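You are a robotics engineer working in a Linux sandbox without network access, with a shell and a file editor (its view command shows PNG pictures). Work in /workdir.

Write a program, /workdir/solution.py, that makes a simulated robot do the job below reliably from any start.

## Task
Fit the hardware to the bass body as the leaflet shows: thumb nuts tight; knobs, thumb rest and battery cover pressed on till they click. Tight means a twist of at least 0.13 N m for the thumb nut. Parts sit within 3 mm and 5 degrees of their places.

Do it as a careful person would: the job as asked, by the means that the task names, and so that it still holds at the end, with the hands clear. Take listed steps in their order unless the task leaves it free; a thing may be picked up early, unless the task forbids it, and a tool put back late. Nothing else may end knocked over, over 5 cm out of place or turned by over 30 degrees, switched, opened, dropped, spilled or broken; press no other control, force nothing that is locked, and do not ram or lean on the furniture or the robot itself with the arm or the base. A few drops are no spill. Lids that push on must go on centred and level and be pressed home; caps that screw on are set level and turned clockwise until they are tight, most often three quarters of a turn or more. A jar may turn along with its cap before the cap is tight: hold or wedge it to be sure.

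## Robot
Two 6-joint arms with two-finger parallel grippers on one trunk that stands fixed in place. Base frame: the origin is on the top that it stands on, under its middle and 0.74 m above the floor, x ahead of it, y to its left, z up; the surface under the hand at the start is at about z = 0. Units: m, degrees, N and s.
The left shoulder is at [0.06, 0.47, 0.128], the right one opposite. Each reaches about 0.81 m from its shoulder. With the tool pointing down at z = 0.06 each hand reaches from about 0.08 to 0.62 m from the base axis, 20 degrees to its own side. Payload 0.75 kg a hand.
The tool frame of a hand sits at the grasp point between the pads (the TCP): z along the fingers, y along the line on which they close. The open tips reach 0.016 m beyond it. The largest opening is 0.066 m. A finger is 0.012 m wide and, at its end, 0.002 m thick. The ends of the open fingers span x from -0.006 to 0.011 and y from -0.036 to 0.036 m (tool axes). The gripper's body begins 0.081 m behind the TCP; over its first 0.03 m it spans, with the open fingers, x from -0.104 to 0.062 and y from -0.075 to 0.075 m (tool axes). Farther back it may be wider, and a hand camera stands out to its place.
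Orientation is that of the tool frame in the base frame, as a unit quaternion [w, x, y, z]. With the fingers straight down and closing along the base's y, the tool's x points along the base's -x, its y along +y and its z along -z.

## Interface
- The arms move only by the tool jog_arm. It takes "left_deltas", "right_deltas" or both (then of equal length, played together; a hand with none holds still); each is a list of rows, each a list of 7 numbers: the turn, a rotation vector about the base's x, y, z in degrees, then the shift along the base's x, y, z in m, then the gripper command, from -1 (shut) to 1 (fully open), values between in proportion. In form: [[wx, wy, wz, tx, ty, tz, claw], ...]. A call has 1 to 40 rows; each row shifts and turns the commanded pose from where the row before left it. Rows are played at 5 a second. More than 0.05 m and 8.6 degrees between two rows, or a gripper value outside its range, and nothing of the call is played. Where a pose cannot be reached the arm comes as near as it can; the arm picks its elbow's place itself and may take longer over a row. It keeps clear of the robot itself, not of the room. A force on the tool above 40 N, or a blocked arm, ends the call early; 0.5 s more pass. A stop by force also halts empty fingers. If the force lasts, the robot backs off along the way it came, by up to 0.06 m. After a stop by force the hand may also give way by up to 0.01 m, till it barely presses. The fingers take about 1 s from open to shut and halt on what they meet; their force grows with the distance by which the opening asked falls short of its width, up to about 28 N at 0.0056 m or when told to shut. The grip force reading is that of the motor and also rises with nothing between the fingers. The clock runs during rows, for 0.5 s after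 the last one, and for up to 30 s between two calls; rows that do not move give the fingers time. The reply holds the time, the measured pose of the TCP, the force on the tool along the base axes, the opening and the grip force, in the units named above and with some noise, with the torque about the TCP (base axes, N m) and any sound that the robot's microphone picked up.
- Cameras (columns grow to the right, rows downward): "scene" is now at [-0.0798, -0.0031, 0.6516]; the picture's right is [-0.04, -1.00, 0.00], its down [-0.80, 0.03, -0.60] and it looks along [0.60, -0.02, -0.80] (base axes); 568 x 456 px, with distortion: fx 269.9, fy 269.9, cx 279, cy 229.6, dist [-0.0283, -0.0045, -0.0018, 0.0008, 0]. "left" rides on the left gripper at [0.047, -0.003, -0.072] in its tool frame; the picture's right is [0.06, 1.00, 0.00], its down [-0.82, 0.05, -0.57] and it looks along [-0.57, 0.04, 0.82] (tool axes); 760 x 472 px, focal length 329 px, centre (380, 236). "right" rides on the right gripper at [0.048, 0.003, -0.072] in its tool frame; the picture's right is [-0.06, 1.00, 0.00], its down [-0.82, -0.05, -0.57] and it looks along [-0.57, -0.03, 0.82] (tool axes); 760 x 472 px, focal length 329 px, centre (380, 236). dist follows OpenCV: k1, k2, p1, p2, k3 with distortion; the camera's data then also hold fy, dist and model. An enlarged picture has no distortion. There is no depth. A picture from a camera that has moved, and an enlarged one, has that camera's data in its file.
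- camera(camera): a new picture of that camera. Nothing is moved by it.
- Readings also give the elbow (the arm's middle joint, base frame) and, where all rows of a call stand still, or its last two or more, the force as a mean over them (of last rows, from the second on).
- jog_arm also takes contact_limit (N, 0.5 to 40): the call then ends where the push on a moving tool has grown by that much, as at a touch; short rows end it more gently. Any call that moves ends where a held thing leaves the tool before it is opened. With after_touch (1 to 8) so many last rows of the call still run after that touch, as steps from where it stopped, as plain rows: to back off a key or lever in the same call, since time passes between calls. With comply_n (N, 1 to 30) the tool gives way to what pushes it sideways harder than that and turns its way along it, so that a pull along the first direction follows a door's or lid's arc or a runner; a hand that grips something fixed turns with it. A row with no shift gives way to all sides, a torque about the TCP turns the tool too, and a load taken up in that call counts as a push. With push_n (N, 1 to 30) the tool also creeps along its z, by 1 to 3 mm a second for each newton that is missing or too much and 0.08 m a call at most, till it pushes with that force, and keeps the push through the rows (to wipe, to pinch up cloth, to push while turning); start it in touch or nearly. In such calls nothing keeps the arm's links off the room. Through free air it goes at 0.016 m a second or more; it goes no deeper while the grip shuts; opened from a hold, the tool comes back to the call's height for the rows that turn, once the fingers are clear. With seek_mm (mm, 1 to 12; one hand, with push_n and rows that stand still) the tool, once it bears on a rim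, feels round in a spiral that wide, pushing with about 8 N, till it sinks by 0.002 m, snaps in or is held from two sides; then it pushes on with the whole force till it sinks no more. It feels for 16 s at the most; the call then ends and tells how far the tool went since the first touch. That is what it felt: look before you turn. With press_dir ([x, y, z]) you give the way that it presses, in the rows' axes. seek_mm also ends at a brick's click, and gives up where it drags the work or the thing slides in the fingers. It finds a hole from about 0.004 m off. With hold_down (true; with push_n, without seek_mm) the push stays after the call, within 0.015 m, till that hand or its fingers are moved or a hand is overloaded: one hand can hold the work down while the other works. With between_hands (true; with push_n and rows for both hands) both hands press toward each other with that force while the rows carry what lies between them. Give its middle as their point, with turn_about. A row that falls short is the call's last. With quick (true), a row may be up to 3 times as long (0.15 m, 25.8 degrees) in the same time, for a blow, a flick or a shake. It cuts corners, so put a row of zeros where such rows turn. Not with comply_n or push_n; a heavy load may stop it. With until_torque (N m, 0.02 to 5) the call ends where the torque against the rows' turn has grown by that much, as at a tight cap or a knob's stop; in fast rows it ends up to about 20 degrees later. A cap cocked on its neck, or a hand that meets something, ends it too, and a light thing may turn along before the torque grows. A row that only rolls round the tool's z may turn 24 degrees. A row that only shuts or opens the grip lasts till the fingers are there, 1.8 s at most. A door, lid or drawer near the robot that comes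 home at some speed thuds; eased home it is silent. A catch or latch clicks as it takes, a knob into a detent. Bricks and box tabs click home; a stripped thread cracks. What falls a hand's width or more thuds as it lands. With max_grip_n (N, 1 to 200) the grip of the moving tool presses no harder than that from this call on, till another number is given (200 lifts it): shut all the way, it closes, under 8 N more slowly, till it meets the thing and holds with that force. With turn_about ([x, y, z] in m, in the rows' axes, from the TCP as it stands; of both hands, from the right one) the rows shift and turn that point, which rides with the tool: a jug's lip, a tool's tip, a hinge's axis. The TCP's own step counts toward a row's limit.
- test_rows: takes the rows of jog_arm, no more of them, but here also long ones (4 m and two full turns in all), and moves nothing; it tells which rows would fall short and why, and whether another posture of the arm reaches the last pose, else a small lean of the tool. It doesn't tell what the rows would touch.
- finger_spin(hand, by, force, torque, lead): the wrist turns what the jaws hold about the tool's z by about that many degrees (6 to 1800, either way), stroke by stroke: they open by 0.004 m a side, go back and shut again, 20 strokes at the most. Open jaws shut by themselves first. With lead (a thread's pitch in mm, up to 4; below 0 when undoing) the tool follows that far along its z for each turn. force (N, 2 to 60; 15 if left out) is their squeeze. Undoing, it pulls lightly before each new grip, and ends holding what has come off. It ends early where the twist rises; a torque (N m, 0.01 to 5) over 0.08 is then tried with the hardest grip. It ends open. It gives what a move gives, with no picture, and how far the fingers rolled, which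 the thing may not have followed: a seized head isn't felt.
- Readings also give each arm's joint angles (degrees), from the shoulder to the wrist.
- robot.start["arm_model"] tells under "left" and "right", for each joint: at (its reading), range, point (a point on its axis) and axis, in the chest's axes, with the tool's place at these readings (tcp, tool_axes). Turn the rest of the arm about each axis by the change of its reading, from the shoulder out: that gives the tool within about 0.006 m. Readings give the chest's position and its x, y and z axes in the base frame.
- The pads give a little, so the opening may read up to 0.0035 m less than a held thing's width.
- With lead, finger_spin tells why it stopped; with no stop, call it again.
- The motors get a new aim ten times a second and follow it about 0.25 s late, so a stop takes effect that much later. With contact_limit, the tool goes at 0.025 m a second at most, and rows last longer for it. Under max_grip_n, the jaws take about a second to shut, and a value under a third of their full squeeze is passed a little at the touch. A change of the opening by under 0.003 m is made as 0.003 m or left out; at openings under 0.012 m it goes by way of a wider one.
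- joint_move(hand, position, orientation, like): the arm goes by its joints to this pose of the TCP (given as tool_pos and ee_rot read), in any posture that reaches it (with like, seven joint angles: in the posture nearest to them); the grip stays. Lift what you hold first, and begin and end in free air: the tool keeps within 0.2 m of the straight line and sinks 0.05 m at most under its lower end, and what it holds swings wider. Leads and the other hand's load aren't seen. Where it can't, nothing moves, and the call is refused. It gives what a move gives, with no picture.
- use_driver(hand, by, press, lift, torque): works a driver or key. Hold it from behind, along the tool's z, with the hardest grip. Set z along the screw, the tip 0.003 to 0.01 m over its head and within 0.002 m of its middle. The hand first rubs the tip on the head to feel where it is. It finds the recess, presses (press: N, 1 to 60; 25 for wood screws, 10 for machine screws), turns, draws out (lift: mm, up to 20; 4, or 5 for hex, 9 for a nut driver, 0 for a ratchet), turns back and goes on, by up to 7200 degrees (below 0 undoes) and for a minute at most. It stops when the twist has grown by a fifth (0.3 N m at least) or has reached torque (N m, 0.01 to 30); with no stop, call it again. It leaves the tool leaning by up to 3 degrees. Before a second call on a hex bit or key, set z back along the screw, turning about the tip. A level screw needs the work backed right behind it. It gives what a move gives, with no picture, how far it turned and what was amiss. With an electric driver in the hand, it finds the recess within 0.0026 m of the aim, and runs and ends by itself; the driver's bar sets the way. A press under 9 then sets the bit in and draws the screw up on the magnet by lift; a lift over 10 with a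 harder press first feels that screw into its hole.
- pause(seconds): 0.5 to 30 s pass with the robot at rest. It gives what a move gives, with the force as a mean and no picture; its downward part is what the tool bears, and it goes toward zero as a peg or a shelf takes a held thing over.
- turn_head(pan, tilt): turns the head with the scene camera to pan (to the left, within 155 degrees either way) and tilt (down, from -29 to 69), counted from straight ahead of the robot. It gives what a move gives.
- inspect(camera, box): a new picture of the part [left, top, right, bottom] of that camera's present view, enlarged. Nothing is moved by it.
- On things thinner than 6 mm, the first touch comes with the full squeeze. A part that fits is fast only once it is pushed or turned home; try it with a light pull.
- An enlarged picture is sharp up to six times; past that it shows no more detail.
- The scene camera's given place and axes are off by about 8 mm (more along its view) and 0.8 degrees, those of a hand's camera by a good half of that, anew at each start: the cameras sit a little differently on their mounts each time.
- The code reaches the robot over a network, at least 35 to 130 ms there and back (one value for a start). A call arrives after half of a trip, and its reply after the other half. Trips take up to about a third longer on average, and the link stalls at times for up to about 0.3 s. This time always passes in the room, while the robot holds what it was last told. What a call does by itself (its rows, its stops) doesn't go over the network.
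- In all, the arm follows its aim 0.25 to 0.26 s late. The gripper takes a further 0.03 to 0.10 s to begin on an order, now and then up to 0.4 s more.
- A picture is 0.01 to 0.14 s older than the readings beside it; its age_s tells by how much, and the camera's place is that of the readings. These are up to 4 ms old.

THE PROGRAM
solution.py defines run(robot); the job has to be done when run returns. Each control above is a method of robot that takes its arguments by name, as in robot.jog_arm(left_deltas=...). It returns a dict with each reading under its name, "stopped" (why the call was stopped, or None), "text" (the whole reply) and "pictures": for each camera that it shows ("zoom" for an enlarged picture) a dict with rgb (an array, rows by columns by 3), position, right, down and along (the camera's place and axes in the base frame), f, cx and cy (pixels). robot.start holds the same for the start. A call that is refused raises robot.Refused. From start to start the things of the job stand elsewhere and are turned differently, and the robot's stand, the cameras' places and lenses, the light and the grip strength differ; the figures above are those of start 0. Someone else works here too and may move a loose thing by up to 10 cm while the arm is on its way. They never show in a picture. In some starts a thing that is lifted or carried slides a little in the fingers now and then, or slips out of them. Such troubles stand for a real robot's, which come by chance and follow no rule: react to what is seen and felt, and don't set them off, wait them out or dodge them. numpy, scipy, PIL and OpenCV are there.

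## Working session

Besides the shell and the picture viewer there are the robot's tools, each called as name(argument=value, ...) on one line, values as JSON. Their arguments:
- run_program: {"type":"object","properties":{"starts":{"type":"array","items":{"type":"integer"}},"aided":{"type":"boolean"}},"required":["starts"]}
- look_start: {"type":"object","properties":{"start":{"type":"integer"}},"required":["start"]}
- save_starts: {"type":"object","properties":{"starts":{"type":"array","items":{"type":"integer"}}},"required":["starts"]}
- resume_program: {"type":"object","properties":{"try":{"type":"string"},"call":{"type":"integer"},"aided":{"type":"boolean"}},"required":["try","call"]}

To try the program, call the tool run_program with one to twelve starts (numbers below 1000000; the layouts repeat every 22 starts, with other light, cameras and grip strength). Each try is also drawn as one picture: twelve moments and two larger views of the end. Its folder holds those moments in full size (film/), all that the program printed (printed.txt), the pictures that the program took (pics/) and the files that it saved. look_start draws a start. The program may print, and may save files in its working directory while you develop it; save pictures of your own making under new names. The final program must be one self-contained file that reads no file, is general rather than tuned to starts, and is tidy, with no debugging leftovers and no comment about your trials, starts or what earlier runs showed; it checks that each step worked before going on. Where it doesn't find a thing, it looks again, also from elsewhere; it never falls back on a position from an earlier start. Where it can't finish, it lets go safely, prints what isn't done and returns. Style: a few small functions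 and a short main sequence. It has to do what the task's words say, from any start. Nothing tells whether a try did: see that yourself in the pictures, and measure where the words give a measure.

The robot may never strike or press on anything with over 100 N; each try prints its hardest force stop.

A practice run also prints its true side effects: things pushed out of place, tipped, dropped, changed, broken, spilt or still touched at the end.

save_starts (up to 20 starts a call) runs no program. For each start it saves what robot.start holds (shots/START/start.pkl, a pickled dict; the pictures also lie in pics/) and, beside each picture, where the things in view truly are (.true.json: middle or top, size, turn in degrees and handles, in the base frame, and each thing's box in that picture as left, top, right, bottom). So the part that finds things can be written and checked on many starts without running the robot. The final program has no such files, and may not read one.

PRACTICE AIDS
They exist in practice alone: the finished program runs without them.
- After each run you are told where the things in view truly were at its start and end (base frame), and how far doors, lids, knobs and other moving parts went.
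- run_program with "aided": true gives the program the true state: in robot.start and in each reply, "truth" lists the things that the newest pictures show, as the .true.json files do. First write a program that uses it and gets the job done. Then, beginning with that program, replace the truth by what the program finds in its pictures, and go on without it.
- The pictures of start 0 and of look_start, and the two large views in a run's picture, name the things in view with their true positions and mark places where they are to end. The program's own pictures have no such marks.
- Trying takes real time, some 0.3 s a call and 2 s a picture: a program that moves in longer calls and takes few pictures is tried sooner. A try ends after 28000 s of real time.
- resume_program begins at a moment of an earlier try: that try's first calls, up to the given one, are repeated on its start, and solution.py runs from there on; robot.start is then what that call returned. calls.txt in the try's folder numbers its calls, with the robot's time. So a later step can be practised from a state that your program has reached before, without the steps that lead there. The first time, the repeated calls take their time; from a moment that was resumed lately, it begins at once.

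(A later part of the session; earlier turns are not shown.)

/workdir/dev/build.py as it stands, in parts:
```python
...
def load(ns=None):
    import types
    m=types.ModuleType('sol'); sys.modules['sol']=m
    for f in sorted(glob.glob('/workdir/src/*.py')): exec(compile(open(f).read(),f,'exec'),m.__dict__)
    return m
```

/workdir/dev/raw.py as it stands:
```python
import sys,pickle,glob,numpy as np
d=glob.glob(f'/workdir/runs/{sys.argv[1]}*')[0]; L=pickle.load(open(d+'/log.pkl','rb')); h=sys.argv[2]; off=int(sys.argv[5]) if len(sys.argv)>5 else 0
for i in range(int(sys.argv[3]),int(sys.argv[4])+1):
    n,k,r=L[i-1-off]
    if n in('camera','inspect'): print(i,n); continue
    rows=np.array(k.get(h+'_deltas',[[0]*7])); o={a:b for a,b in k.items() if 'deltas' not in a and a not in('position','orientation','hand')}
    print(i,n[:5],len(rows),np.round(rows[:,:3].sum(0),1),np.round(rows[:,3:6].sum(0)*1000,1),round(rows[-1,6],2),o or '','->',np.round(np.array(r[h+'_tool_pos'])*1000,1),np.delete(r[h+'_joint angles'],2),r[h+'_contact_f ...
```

View /tmp/a.png

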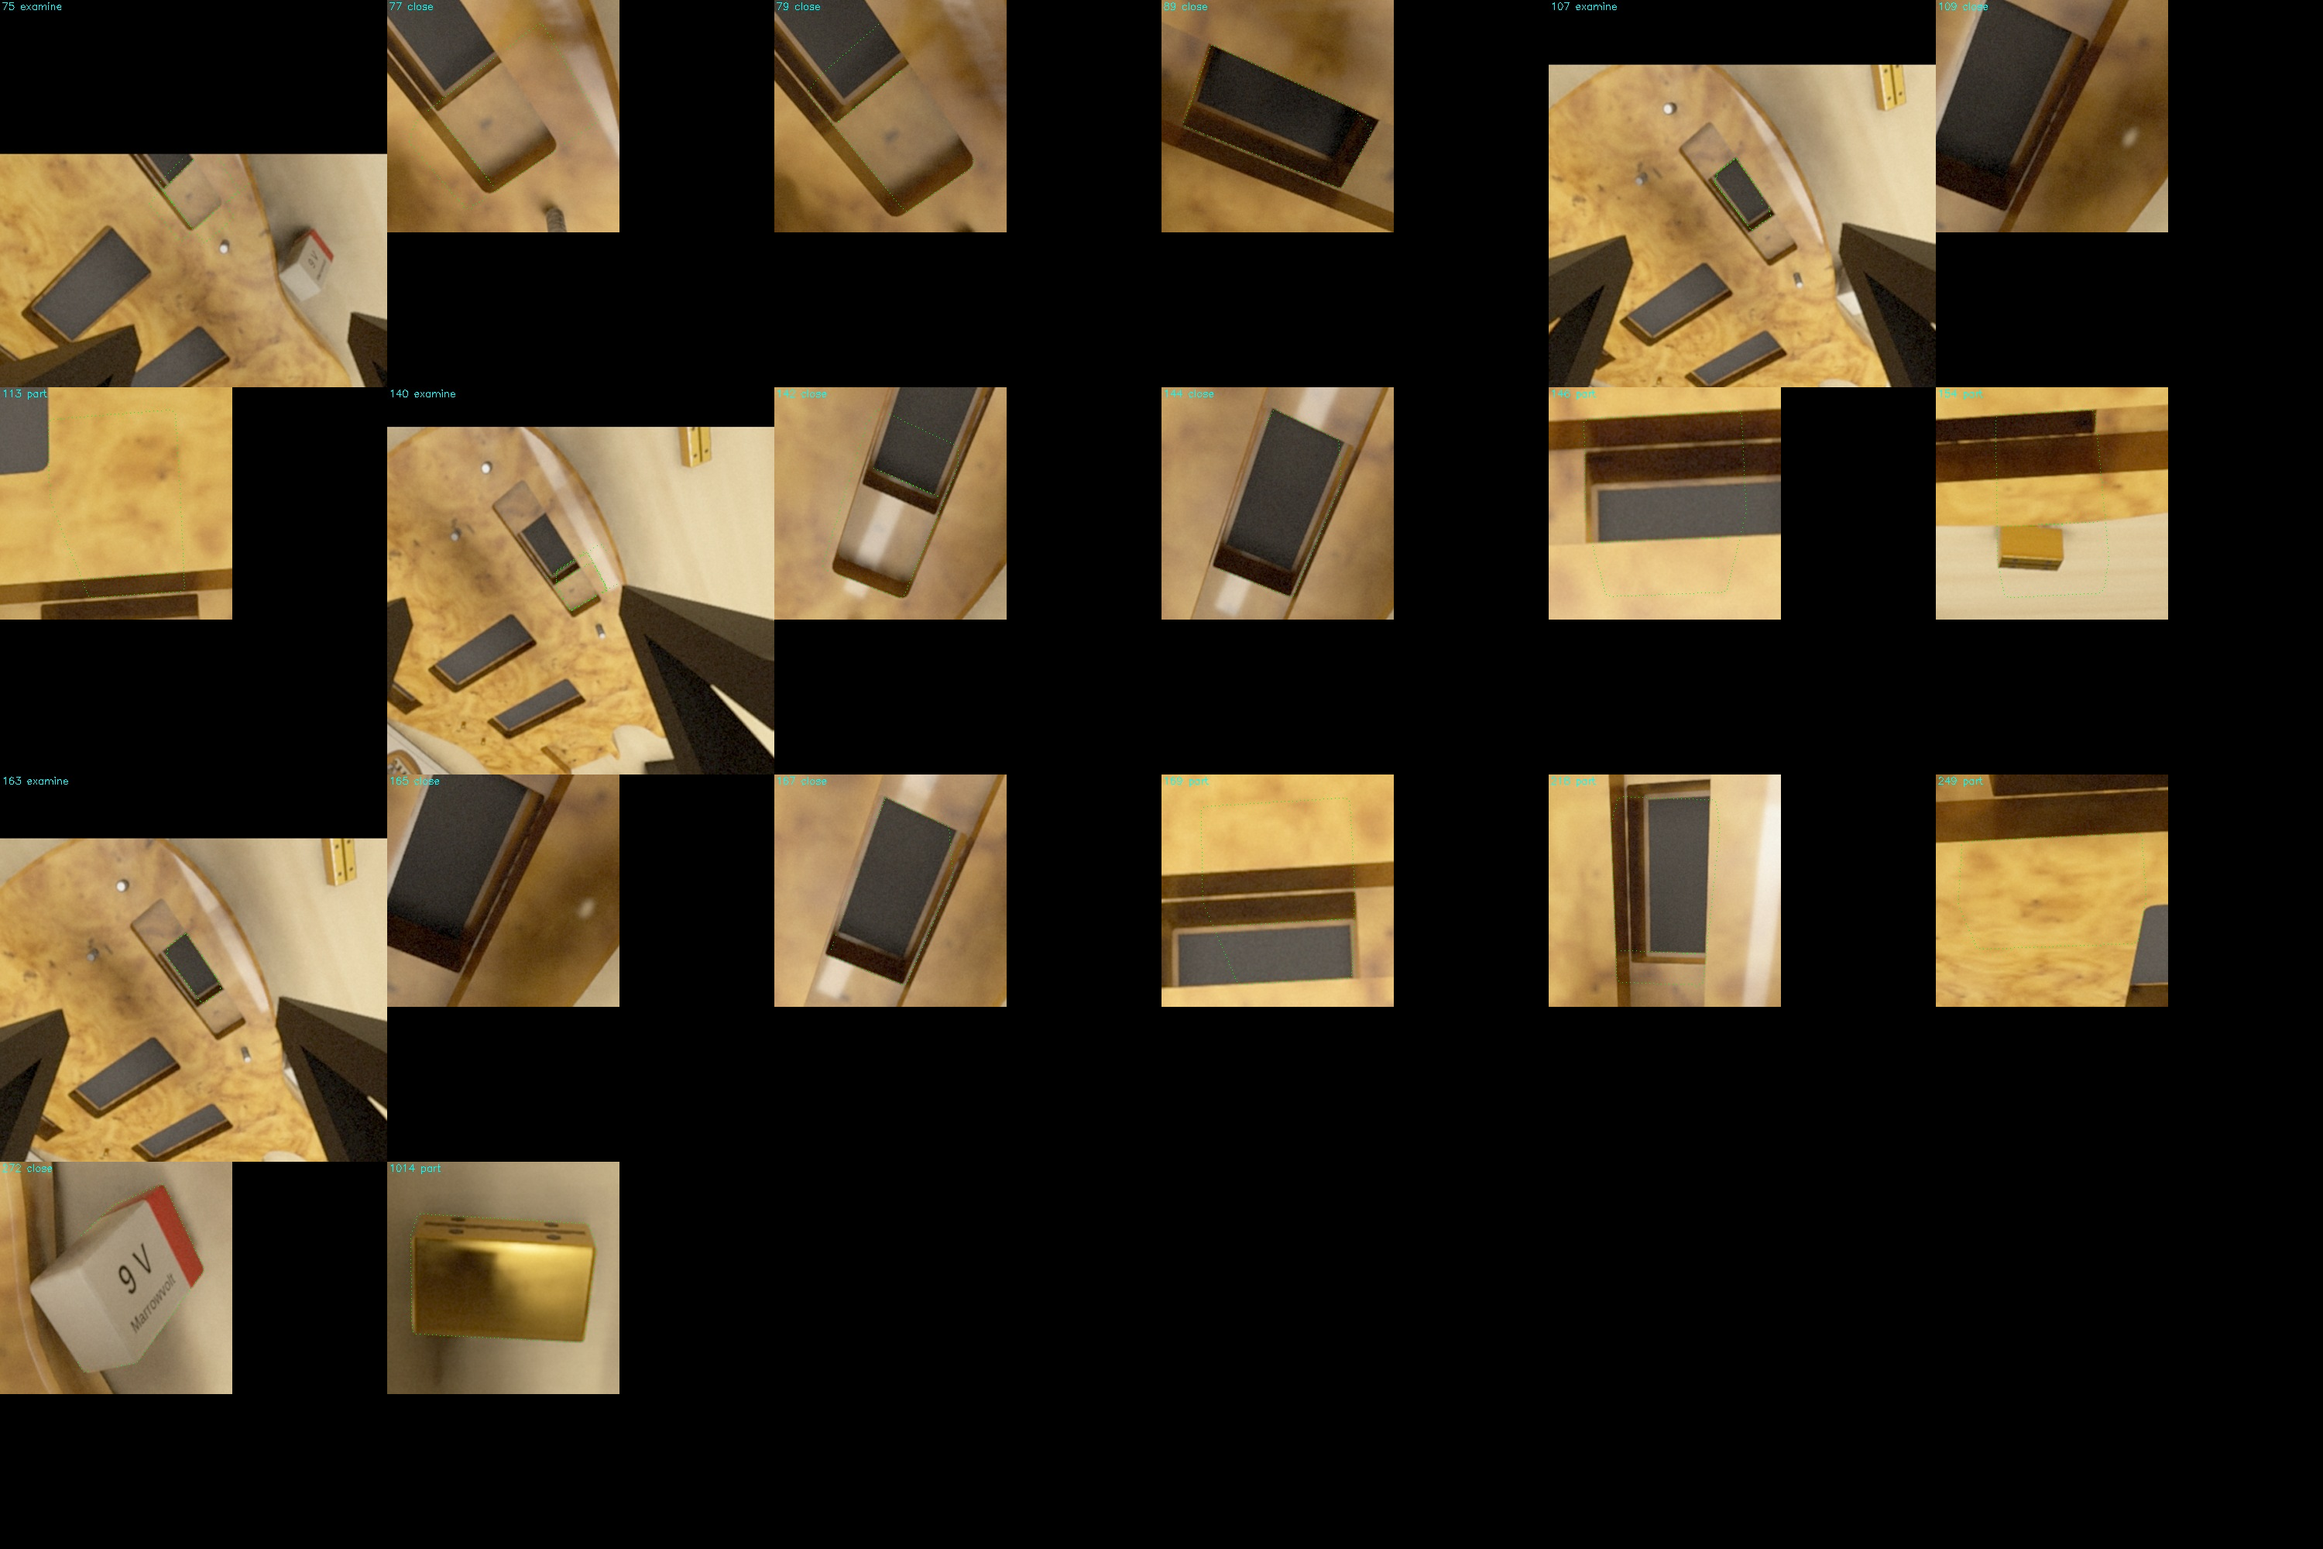

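```bash
cd /workdir && cat > dev/trail.py <<'E'
import pickle,sys,glob
L=pickle.load(open(glob.glob(f'/workdir/runs/{sys.argv[1]}*')[0]+'/log.pkl','rb')); a,b=int(sys.argv[3]),int(sys.argv[4]); seen=set()
for i,(n,k,r) in enumerate(L[:b]):
    for t in r.get('truth') or []:
        if sys.argv[2] in t['name']:
            s=(tuple(round(c*1000/4) for c in t['centre']),round(t['tilt']/10))
            if s not in seen and i>=a: print(i+1,[round(c*1000) for c in t['centre']],t['yaw'],t['tilt'],end='; ')
            seen.add(s)
print()
E
python3 dev/trail.py 027_start27 saddle 830 1180; awk '$1>=833 && $1<=1180' runs/027_start27/log.txt | grep  "LEG\|TROUBLE\|again\|laid\|examine" | awk '!/examine/ || $6>0.6' | cut -c1-150 | head -30; python3 dev/trail.py 027_start27 knob 1264 1600;  awk '$1>=1268' runs/027_start27/log.txt | grep  "LEG\|TROUBLE\|again\|laid\|examine\|held\|grip" | awk '!/examine/ || $6>0.6' | cut -c1-150 | head -20
```

```text
834 [155, -120, 16] 79.0 0; 835 [153, -117, 7] 79.0 90; 857 [153, -117, 15] 79.0 90; 858 [145, -116, 29] 0.0 91; 859 [145, -116, 30] 0.0 91; 860 [146, -114, 16] 0.0 90; 861 [146, -117, 13] 0.0 90; 862 [145, -115, 14] 0.0 90; 863 [145, -115, 7] 0.0 90; 871 [145, -114, 7] 0.0 90; 873 [147, -107, 27] 0.0 90; 875 [145, -105, 18] 0.0 90; 876 [145, -107, 14] 1.0 90; 877 [145, -106, 7] 1.0 90; 887 [144, -99, 27] 0.0 90; 888 [144, -98, 27] 0.0 90; 889 [145, -95, 11] 0.0 103; 890 [145, -96, 9] 0.0 103; 892 [145, -97, 7] 1.0 90; 900 [144, -98, 14] 1.0 91; 901 [146, -90, 27] 0.0 90; 903 [146, -87, 11] 0.0 102; 904 [145, -87, 9] 0.0 103; 909 [144, -88, 7] 1.0 90; 920 [144, -87, 13] 1.0 89; 921 [146, -83, 24] 0.0 90; 924 [145, -82, 16] 0.0 91; 925 [145, -83, 15] 0.0 90; 926 [145, -81, 11] 0.0 90; 927 [146, -83, 7] 0.0 91; 939 [145, -75, 20] 0.0 89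; 941 [147, -76, 21] 0.0 92; 942 [146, -75, 15] 0.0 92; 943 [146, -74, 11] 0.0 91; 944 [147, -75, 7] 0.0 90; 945 [146, -75, 7] 0.0 90; 956 [146, -66, 23] 0.0 90; 958 [147, -68, 23] 0.0 91; 959 [147, -67, 16] 0.0 91; 960 [147, -66, 13] 0.0 90; 961 [147, -67, 7] 0.0 90; 973 [146, -64, 10] 0.0 89; 974 [147, -60, 27] 0.0 90; 976 [148, -59, 20] 0.0 91; 977 [147, -60, 17] 0.0 91; 979 [147, -60, 7] 0.0 91; 989 [148, -57, 10] 0.0 89; 990 [147, -53, 28] 0.0 90; 992 [147, -53, 22] 0.0 92; 993 [147, -52, 14] 0.0 90; 994 [148, -53, 7] 0.0 91; 1005 [148, -48, 27] 0.0 90; 1007 [147, -44, 21] 0.0 91; 1008 [147, -45, 16] 0.0 91; 1010 [147, -46, 7] 0.0 91; 1019 [146, -43, 11] 0.0 89; 1020 [147, -39, 27] 0.0 90; 1022 [147, -39, 21] 0.0 91; 1023 [147, -37, 14] 0.0 91; 1024 [147, -38, 7] 0.0 91; 1034 [147, -36, 11] 0.0 89; 1035 [148, -32, 27] 0.0 90; 1037 [147, -30, 21] 0.0 91; 1038 [147, -29, 15] 0.0 90; 1039 [147, -29, 13] 0.0 90; 1040 [147, -30, 7] 0.0 91; 1049 [146, -27, 10] 0.0 89; 1050 [148, -24, 28] 0.0 90; 1052 [148, -23, 20] 0.0 91; 1053 [147, -22, 15] 0.0 90; 1054 [147, -22, 13] 0.0 90; 1055 [147, -22, 7] 0.0 90; 1064 [148, -21, 13] 0.0 89; 1065 [148, -15, 26] 0.0 90; 1067 [148, -15, 19] 0.0 91; 1068 [148, -14, 15] 0.0 91; 1069 [148, -14, 7] 0.0 91; 1081 [146, -12, 10] 0.0 89; 1082 [149, -9, 29] 0.0 90; 1084 [148, -6, 20] 0.0 91; 1085 [148, -6, 14] 0.0 91; 1086 [148, -6, 7] 0.0 91; 1096 [147, -3, 9] 0.0 89; 1097 [149, -1, 30] 0.0 90; 1099 [148, 2, 19] 0.0 91; 1100 [147, 3, 14] 0.0 90; 1101 [148, 2, 7] 0.0 91; 1110 [146, 4, 10] 0.0 89; 1111 [148, 7, 30] 0.0 91; 1113 [148, 9, 19] 0.0 91; 1114 [148, 10, 14] 0.0 90; 1115 [148, 9, 7] 0.0 90; 1124 [148, 11, 11] 0.0 89; 1125 [148, 16, 30] 0.0 90; 1127 [148, 16, 19] 0.0 91; 1128 [148, 17, 15] 0.0 90; 1129 [147, 18, 13] 0.0 90; 1130 [147,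 18, 7] 0.0 90; 1140 [280, 41, 75] 120.0 179; 1142 [276, 45, 58] 121.0 178; 1143 [278, 42, 57] 120.0 178; 1145 [278, 44, 49] 121.0 178; 1154 [278, 45, 60] 122.0 180; 1155 [345, -167, 76] 93.0 179; 1158 [345, -168, 72] 93.0 179; 1159 [345, -168, 65] 93.0 179; 1162 [344, -168, 55] 93.0 179; 1163 [344, -167, 53] 93.0 180; 
835 1846s TROUBLE saddle stopped in row 6 (right hand): the held thing left the tool; the commanded pose is now the measured one
846 1855s   again [0. 0. 0.] [-1.2  -0.05  0.  ]
851 1866s   examine saddle 0.88 0.88 0.84 1.00 (140.7 -117.0 5.3 78.8°) 89.98 -1.53
851 1866s LEG saddle right 16.70 0.00 False (140.6 -117.4 6.9 78.8°) (140.6 -109.1 7.0 0.0°) 0.00
863 1894s   laid [ 0.09 -0.07  0.05] [ 0.33  0.54 -1.04]
865 1898s LEG saddle right 30.00 0.00 False (141.0 -108.5 7.0 0.0°) (141.0 -100.2 7.0 0.0°) 0.00
877 1923s   laid [ 0.17 -0.19  0.26] [-0.72  0.22 -1.19]
879 1927s LEG saddle right 30.00 0.00 False (140.2 -100.0 7.0 0.3°) (140.2 -91.6 7.0 0.0°) 0.00
891 1952s   laid [ 0.33 -0.03 -0.15] [0.46 0.21 6.69]
893 1956s LEG saddle right 30.00 0.00 False (140.7 -91.4 7.0 -0.1°) (140.7 -83.1 7.0 0.0°) 0.00
908 1989s   laid [-0.13  0.06  0.22] [-0.88  0.44  7.97]
910 1993s LEG saddle left 30.00 0.00 False (139.8 -82.6 7.0 0.2°) (139.8 -74.3 7.0 0.0°) 0.00
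927 2034s   laid [-0.39 -0.04 -0.02] [ 0.58 -0.73 -0.41]
929 2038s LEG saddle left 30.00 0.00 False (140.4 -75.0 7.0 -0.0°) (140.4 -66.7 7.0 0.0°) 0.00
944 2070s   laid [-0.45  0.04 -0.03] [ 0.72 -0.06  1.41]
946 2074s LEG saddle left 30.00 0.00 False (141.1 -66.7 7.0 -0.0°) (141.1 -58.4 7.0 0.0°) 0.00
961 2104s   laid [-0.01 -0.01  0.22] [ 0.55 -0.58 -0.19]
963 2108s LEG saddle left 30.00 0.00 False (141.7 -58.9 7.0 0.2°) (141.7 -50.6 7.0 0.0°) 0.00
979 2140s   laid [-0.41  0.14 -0.18] [ 0.31 -1.45 -0.27]
981 2144s LEG saddle left 30.00 0.00 False (142.0 -52.0 7.0 -0.2°) (142.0 -43.7 7.0 0.0°) 0.00
994 2170s   laid [-0.31 -0.13 -0.24] [-0.08 -1.43 -0.32]
996 2175s LEG saddle left 30.00 0.00 False (141.9 -45.1 7.0 -0.2°) (141.9 -36.8 7.0 0.0°) 0.00
1010 2204s   laid [-0.47  0.15  0.07] [-0.37 -0.89 -0.44]
1012 2208s LEG saddle left 30.00 0.00 False (141.5 -37.7 7.0 0.1°) (141.5 -29.3 7.0 0.0°) 0.00
1024 2232s   laid [-0.62  0.09  0.13] [ 0.66 -0.34 -0.4 ]
1026 2236s LEG saddle left 30.00 0.00 False (142.2 -29.6 7.0 0.1°) (142.2 -21.3 7.0 0.0°) 0.00
1040 2265s   laid [-0.33 -0.12 -0.1 ] [-0.06 -0.57 -0.19]
1042 2268s LEG saddle left 30.00 0.00 False (142.1 -21.9 7.0 -0.1°) (142.1 -13.5 7.0 0.0°) 0.00
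1055 2294s   laid [-0.17 -0.04 -0.04] [ 0.07 -0.52 -0.23]
1057 2298s LEG saddle left 30.00 0.00 False (142.2 -14.0 7.0 -0.0°) (142.2 -5.7 7.0 0.0°) 0.00
1271 [80, 153, 18] 62.0 1; 1272 [34, 161, 10] 117.0 90; 1294 [35, 163, 19] 117.0 90; 1295 [25, 154, 32] 0.0 91; 1297 [24, 155, 11] 0.0 90; 1298 [25, 155, 10] 0.0 90; 1308 [24, 158, 18] 0.0 91; 1309 [25, 161, 31] 0.0 89; 1311 [27, 165, 16] 0.0 91; 1312 [27, 165, 10] 0.0 91; 1321 [28, 168, 19] 0.0 90; 1322 [25, 171, 31] 0.0 90; 1324 [27, 174, 16] 0.0 90; 1325 [27, 173, 10] 0.0 90; 1334 [27, 177, 19] 0.0 91; 1335 [27, 178, 31] 0.0 89; 1337 [26, 183, 16] 0.0 90; 1338 [27, 183, 10] 0.0 90; 1347 [26, 183, 10] 1.0 90; 1348 [27, 184, 20] 1.0 90; 1349 [26, 189, 30] 0.0 90; 1351 [26, 193, 16] 0.0 91; 1352 [26, 192, 10] 0.0 91; 1362 [27, 195, 19] 0.0 91; 1363 [26, 198, 30] 0.0 89; 1365 [25, 202, 15] 0.0 90; 1366 [26, 202, 10] 0.0 90; 1377 [25, 204, 21] 0.0 90; 1378 [25, 207, 30] 0.0 90; 1380 [25, 212, 15] 0.0 91; 1382 [26, 211, 10] 0.0 90; 1391 [26, 213, 19] 0.0 90; 1392 [26, 217, 30] 0.0 90; 1394 [25, 221, 15] 0.0 91; 1395 [25, 220, 10] 0.0 91; 1404 [26, 223, 20] 0.0 91; 1405 [24, 226, 30] 0.0 89; 1407 [26, 230, 16] 0.0 91; 1408 [26, 230, 10] 0.0 91; 1417 [26, 232, 21] 0.0 90; 1418 [24, 235, 30] 0.0 90; 1420 [27, 241, 15] 0.0 91; 1422 [27, 240, 10] 0.0 91; 1431 [26, 243, 21] -1.0 90; 1432 [27, 246, 29] -1.0 90; 1434 [27, 250, 15] 0.0 91; 1435 [27, 250, 10] 0.0 91; 1443 [27, 251, 10] 0.0 90; 1444 [28, 253, 20] 0.0 90; 1445 [26, 256, 29] 0.0 89; 1447 [27, 260, 16] 0.0 91; 1448 [26, 259, 11] 0.0 91; 1449 [27, 260, 10] 0.0 90; 1456 [26, 260, 10] 0.0 90; 1457 [27, 262, 21] 0.0 90; 1458 [26, 264, 30] 0.0 89; 1460 [26, 269, 15] 0.0 91; 1461 [26, 269, 10] 0.0 91; 1462 [26, 270, 10] 0.0 90; 1470 [26, 272, 21] 0.0 90; 1471 [25, 276, 29] 0.0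 90; 1473 [25, 277, 15] 0.0 91; 1474 [25, 277, 11] 0.0 90; 1475 [26, 277, 10] 0.0 90; 1483 [27, 280, 21] 0.0 90; 1484 [24, 285, 29] 1.0 90; 1486 [26, 284, 16] 0.0 90; 1487 [25, 286, 15] 0.0 91; 1488 [25, 286, 11] 0.0 91; 1489 [25, 286, 10] 0.0 90; 1497 [25, 288, 21] 0.0 90; 1498 [24, 291, 30] 0.0 90; 1500 [25, 296, 14] 0.0 91; 1501 [25, 296, 11] 0.0 91; 1502 [25, 296, 10] 0.0 90; 1511 [26, 299, 22] 0.0 90; 1512 [25, 302, 30] 0.0 89; 1514 [24, 305, 15] 0.0 91; 1515 [25, 305, 12] 0.0 91; 1516 [25, 305, 10] 0.0 90; 1525 [25, 307, 21] 0.0 90; 1526 [24, 312, 29] 0.0 90; 1528 [24, 312, 16] 0.0 91; 1530 [24, 314, 12] 0.0 91; 1531 [24, 314, 10] 0.0 90; 1540 [25, 316, 21] 1.0 90; 1541 [24, 320, 30] 0.0 89; 1542 [24, 320, 29] 0.0 89; 1543 [23, 323, 15] 0.0 91; 1544 [23, 323, 12] 0.0 91; 1545 [24, 323, 10] 0.0 90; 1553 [24, 324, 21] 0.0 90; 1554 [24, 329, 29] 0.0 90; 1556 [22, 332, 15] 0.0 91; 1557 [23, 331, 13] 0.0 91; 1558 [23, 333, 10] 0.0 90; 1567 [24, 334, 21] 0.0 90; 1570 [21, 323, 18] 0.0 90; 1571 [23, 326, 15] 0.0 90; 1572 [23, 326, 12] 0.0 91; 1573 [23, 326, 10] 0.0 90; 1582 [24, 328, 21] 0.0 90; 1585 [22, 318, 18] 0.0 90; 1587 [24, 320, 12] 0.0 90; 1588 [24, 320, 10] 0.0 90; 1596 [25, 322, 21] 0.0 90; 
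1270 2731s   grip 18.60 19.50 24.70 [-0.06 -0.12 -0.11] [-0.95 -0.49  0.35]
1272 2736s    > jog_arm stopped in row 5 (left hand): the held thing left the tool 
1272 2736s TROUBLE knob stopped in row 5 (left hand): the held thing left the tool; the commanded pose is now the measured one
1283 2748s   again [0. 0. 0.] [0. 0. 0.]
1288 2758s   examine knob 0.88 0.88 0.81 1.00 (21.0 157.4 11.5 117.0°) 89.98 1.98
1288 2758s LEG knob left 17.90 0.00 False (20.9 156.7 9.6 117.0°) (20.9 165.6 9.8 0.0°) 0.00
1293 2769s   grip 17.80 17.90 25.20 [-0.1  -0.28 -0.02] [ 0.16 -0.96  0.76]
1296 2776s   held 0.88 0.88 0.66 [ 0.03 -0.05 -0.04] [0.01 0.11 0.87] [-0.28 -2.86 -0.18] [0.07 0.17 0.74]
1298 2781s   laid [ 0.07 -0.03 -0.29] [ 0.03 -0.68  1.48]
1300 2784s LEG knob left 19.50 0.00 False (21.0 164.9 9.8 -0.3°) (21.0 173.9 9.8 0.0°) 0.00
1307 2800s   grip 19.20 19.50 24.80 [-0.02 -0.11  0.01] [-0.2  -0.36  0.15]
1310 2804s   held 0.85 0.85 0.83 [-0.01 -0.48  0.19] [-0.53 -0.06  1.97] [ 0.12 -0.41  0.17] [-0.64 -0.03  2.24]
1312 2809s   laid [0.25 0.21 0.41] [ 0.87  0.23 -0.69]
1314 2813s LEG knob left 19.50 0.00 False (21.8 174.1 9.8 0.4°) (21.8 183.1 9.8 0.0°) 0.00
1320 2824s   grip 19.20 19.50 25.00 [-0.25 -0.03  0.13] [-0.5  -0.5   0.36]
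1323 2828s   held 0.85 0.86 0.82 [-0.01 -0.49 -0.08] [-0.45 -0.09  2.15] [ 0.08 -0.43 -0.1 ] [-0.57 -0.04  2.43]
1325 2833s   laid [-0.11  0.22 -0.13] [ 0.31 -0.26 -0.98]
1327 2838s LEG knob left 19.50 0.00 False (22.1 182.8 9.8 -0.1°) (22.1 191.8 9.8 0.0°) 0.00
1333 2849s   grip 19.20 19.50 24.90 [-0.19 -0.33 -0.27] [0.23 0.22 0.47]
1336 2852s   held 0.85 0.86 0.82 [-0.01 -0.56 -0.04] [-0.62 -0.1   2.22] [ 0.04 -0.48 -0.09] [-0.74 -0.07  2.52]
```

```bash
cd /workdir && python3 dev/trail.py 027_start37 saddle 815 900; awk '$1>=815 && $1<=882' runs/027_start37/log.txt | grep -v " body " | cut -c1-170 | head -40; python3 dev/raw.py 027_start37 left 840 851 | cut -c1-230
```

```text
825 [121, 2, 12] -89.0 1; 826 [127, -17, 9] -94.0 0; 
816 1702s LEG saddle left 30.00 0.00 True (122.2 1.2 0.0 -89.6°) (285.1 146.8 45.0 -99.4°) 0.00
820 1714s   sight saddle 0.95 0.38 1.00 [-0.18 -0.36 -0.06] [-1.46  0.99  0.23]
822 1719s   settle [-0.17  0.06  0.06] [ 0.63 -0.47  0.51]
823 1721s   down [-0.19  0.05  0.13] [0.2  0.19 0.24]
824 1722s   grip 29.00 30.00 33.20 [-0.15  0.03  0.07] [0.06 0.29 0.45]
826 1727s    > jog_arm stopped in row 6 (left hand): the held thing left the tool 
826 1727s TROUBLE saddle stopped in row 6 (left hand): the held thing left the tool; the commanded pose is now the measured one
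836 1748s   examine saddle 0.82 0.92 0.86 0.96 (127.8 -16.2 -1.5 84.6°) 3.24 -2.19
836 1748s LEG saddle left 30.00 0.00 True (127.6 -15.6 0.6 -95.4°) (285.1 146.8 45.0 -99.4°) 0.13
836 1748s TROUBLE saddle no clear way for the arm
841 1760s LEG saddle left 30.00 0.00 True (127.6 -15.6 0.6 -95.4°) (285.1 146.8 45.0 -99.4°) 1.63
843 1766s   sight saddle 0.83 0.40 1.00 [ 0.16  1.35 -0.24] [-0.42  0.56  0.57]
845 1772s   settle [-0.   -0.04  0.36] [-0.61  0.13 -0.68]
846 1774s   down [ 0.62 -0.08  0.02] [  0.09   0.8  -10.89]
847 1776s   down [ 0.81  0.67 -0.18] [ -0.01   1.13 -10.83]
848 1778s    > jog_arm stopped in row 5 (left hand): the force on the tool passed its limit at 43 N (the readings are from after the stop) {'stops so far': '1, the hardes
848 1778s TROUBLE saddle stopped in row 5 (left hand): the force on the tool passed its limit at 43 N (the readings are from after the stop); the commanded pose is now th
849 1779s    > pause  {'stops so far': '1, the hardest at 43 N'}
850 1780s    > jog_arm  {'stops so far': '1, the hardest at 43 N'}
851 1782s    > jog_arm  {'stops so far': '1, the hardest at 43 N'}
852 1787s    > jog_arm  {'stops so far': '1, the hardest at 43 N'}
853 1788s    > joint_move  {'stops so far': '1, the hardest at 43 N'}
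853 1788s LEG saddle right 30.00 0.00 False (127.2 -15.0 1.2 -95.6°) (110.0 43.8 0.0 -90.0°) 1.82
854 1794s    > jog_arm  {'stops so far': '1, the hardest at 43 N'}
855 1794s   sight saddle 0.91 0.34 1.00 [ 0.56  1.51 -0.33] [ 0.05 -1.02 -1.6 ]
856 1797s    > jog_arm  {'stops so far': '1, the hardest at 43 N'}
857 1799s    > jog_arm  {'stops so far': '1, the hardest at 43 N'}
857 1799s   settle [ 0.3   0.19 -0.06] [-0.1   0.11  0.33]
858 1801s    > jog_arm  {'stops so far': '1, the hardest at 43 N'}
858 1801s   down [-0.46 -0.29 -0.52] [ 3.73 -2.05 -4.49]
859 1803s    > jog_arm  {'stops so far': '1, the hardest at 43 N'}
859 1803s   down [-0.58 -0.37 -0.6 ] [ 4.02 -2.18 -3.61]
860 1804s    > jog_arm  {'stops so far': '1, the hardest at 43 N'}
860 1804s   down [-0.58 -0.17 -0.52] [ 4.42 -1.84 -2.78]
860 1804s TROUBLE saddle the hand does not get there
861 1806s    > pause  {'stops so far': '1, the hardest at 43 N'}
862 1807s    > jog_arm  {'stops so far': '1, the hardest at 43 N'}
863 1809s    > jog_arm  {'stops so far': '1, the hardest at 43 N'}
864 1814s    > jog_arm  {'stops so far': '1, the hardest at 43 N'}
865 1815s    > joint_move  {'stops so far': '1, the hardest at 43 N'}
840 jog_a 21 [ 0.1 -0.9 73.9] [164.8 475.3 170.8] 1.0  -> [299.4 466.9 293.8] [ -1.8 -21.5  99.1   3.2 102.2  -3.6] [6.2, -0.2, 4.3] 0.0659 
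841 joint 1 [0 0 0] [0 0 0] 0  -> [299.2 470.2 280.9] [ -0.2 -21.7 101.7   0.2 100.2  -0.5] [0.7, 0.5, 3.9] 0.0659 
842 jog_a 22 [-1.8  1.8 -5.6] [-166.9 -484.4 -228. ] 1.0  -> [143.7  -9.3  58.1] [79.6 29.6 80.2  1.4 68.9 73.2] [3.5, 10.7, 15.2] 0.0659 
843 inspect
844 jog_a 10 [ 0.4 -0.1 -0. ] [ -9.7   3.9 -21.4] 0.33  -> [122.1  -9.5  27.8] [81.9 31.7 82.8  2.  64.8 75.6] [-0.4, -0.7, 2.7] 0.0441 
845 jog_a 10 [-0.7 -0.8 -0.4] [10.   1.2 11.6] 0.33  -> [132.7  -8.5  40. ] [80.9 30.3 82.7  1.3 65.5 74. ] [0.3, -2.0, 2.5] 0.0441 
846 jog_a 7 [ 0.1 -0.4  0.4] [ -0.5  -0.4 -13.2] 0.33  -> [132.6  -9.7  37.7] [80.9 30.3 83.2  1.4 64.5 74.3] [-0.3, 0.6, 21.3] 0.0449 
847 jog_a 7 [ 0.6 -0.1 -0. ] [ -0.8   0.7 -10.9] 0.33  -> [132.8  -9.9  37.5] [81.2 30.2 83.4  0.6 64.1 75.2] [-1.7, 6.1, 31.0] 0.0454 
848 jog_a 7 [ 0.7  1.  -0. ] [  1.4   1.3 -10.7] 0.33  -> [132.6 -10.2  37.9] [80.9 30.2 83.4  1.3 64.1 74.7] [-0.6, -0.1, 0.6] 0.0441 stopped in row 5 (left hand): the force on the tool passed its limit a
849 pause 1 [0 0 0] [0 0 0] 0 {'seconds': 1} -> [132.3 -10.4  37.8] [81.  30.2 83.4  1.2 64.  74.8] [-0.1, -1.4, 1.4] 0.047 
850 jog_a 1 [0. 0. 0.] [0. 0. 0.] 0.42  -> [132.3 -10.4  37.8] [81.  30.2 83.4  1.2 64.  74.8] [-0.7, -0.3, 1.0] 0.047 
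851 jog_a 7 [-1.8 -0.2 -0.5] [-3.2 -2.7 39.9] 0.42  -> [130.8 -10.1  61.9] [81.2 28.2 81.8  1.2 67.4 74.7] [0.0, -0.3, -3.7] 0.047 
```

```bash
cd /workdir && wc -l src/*.py dev/*.py && nproc && free -g
```

```text
    83 src/a_geometry.py
    57 src/b_shapes.py
   218 src/c_edges.py
   110 src/d_kit.py
   160 src/e_body.py
   115 src/f_parts.py
   210 src/g_arm.py
   310 src/h_plan.py
   244 src/i_bench.py
   112 src/j_handle.py
   264 src/k_fitting.py
   128 src/l_search.py
   120 src/m_main.py
    58 dev/ba.py
    31 dev/ba2.py
    31 dev/ba3.py
    20 dev/ba4.py
    22 dev/base.py
     7 dev/build.py
    28 dev/cal.py
    10 dev/col.py
    15 dev/comp.py
    24 dev/data.py
    42 dev/dims.py
    42 dev/dims2.py
    11 dev/drift.py
    53 dev/dv.py
     7 dev/ed.py
    29 dev/fing.py
    66 dev/harness.py
    60 dev/kin.py
    14 dev/leaf.py
    34 dev/meas.py
    13 dev/outl.py
    11 dev/plot.py
     7 dev/raw.py
    23 dev/rep.py
    16 dev/sheet.py
    19 dev/sock.py
    23 dev/stiff.py
    14 dev/tbody.py
    19 dev/texam.py
    21 dev/tfind.py
    19 dev/tgrain.py
    33 dev/tplan.py
     9 dev/trail.py
     9 dev/troute.py
    20 dev/tself.py
    11 dev/tsight.py
    11 dev/tsurv.py
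  3013 total
2
               total        used        free      shared  buff/cache   available
Mem:               3           0           3           0           0           3
Swap:              0           0           0
```

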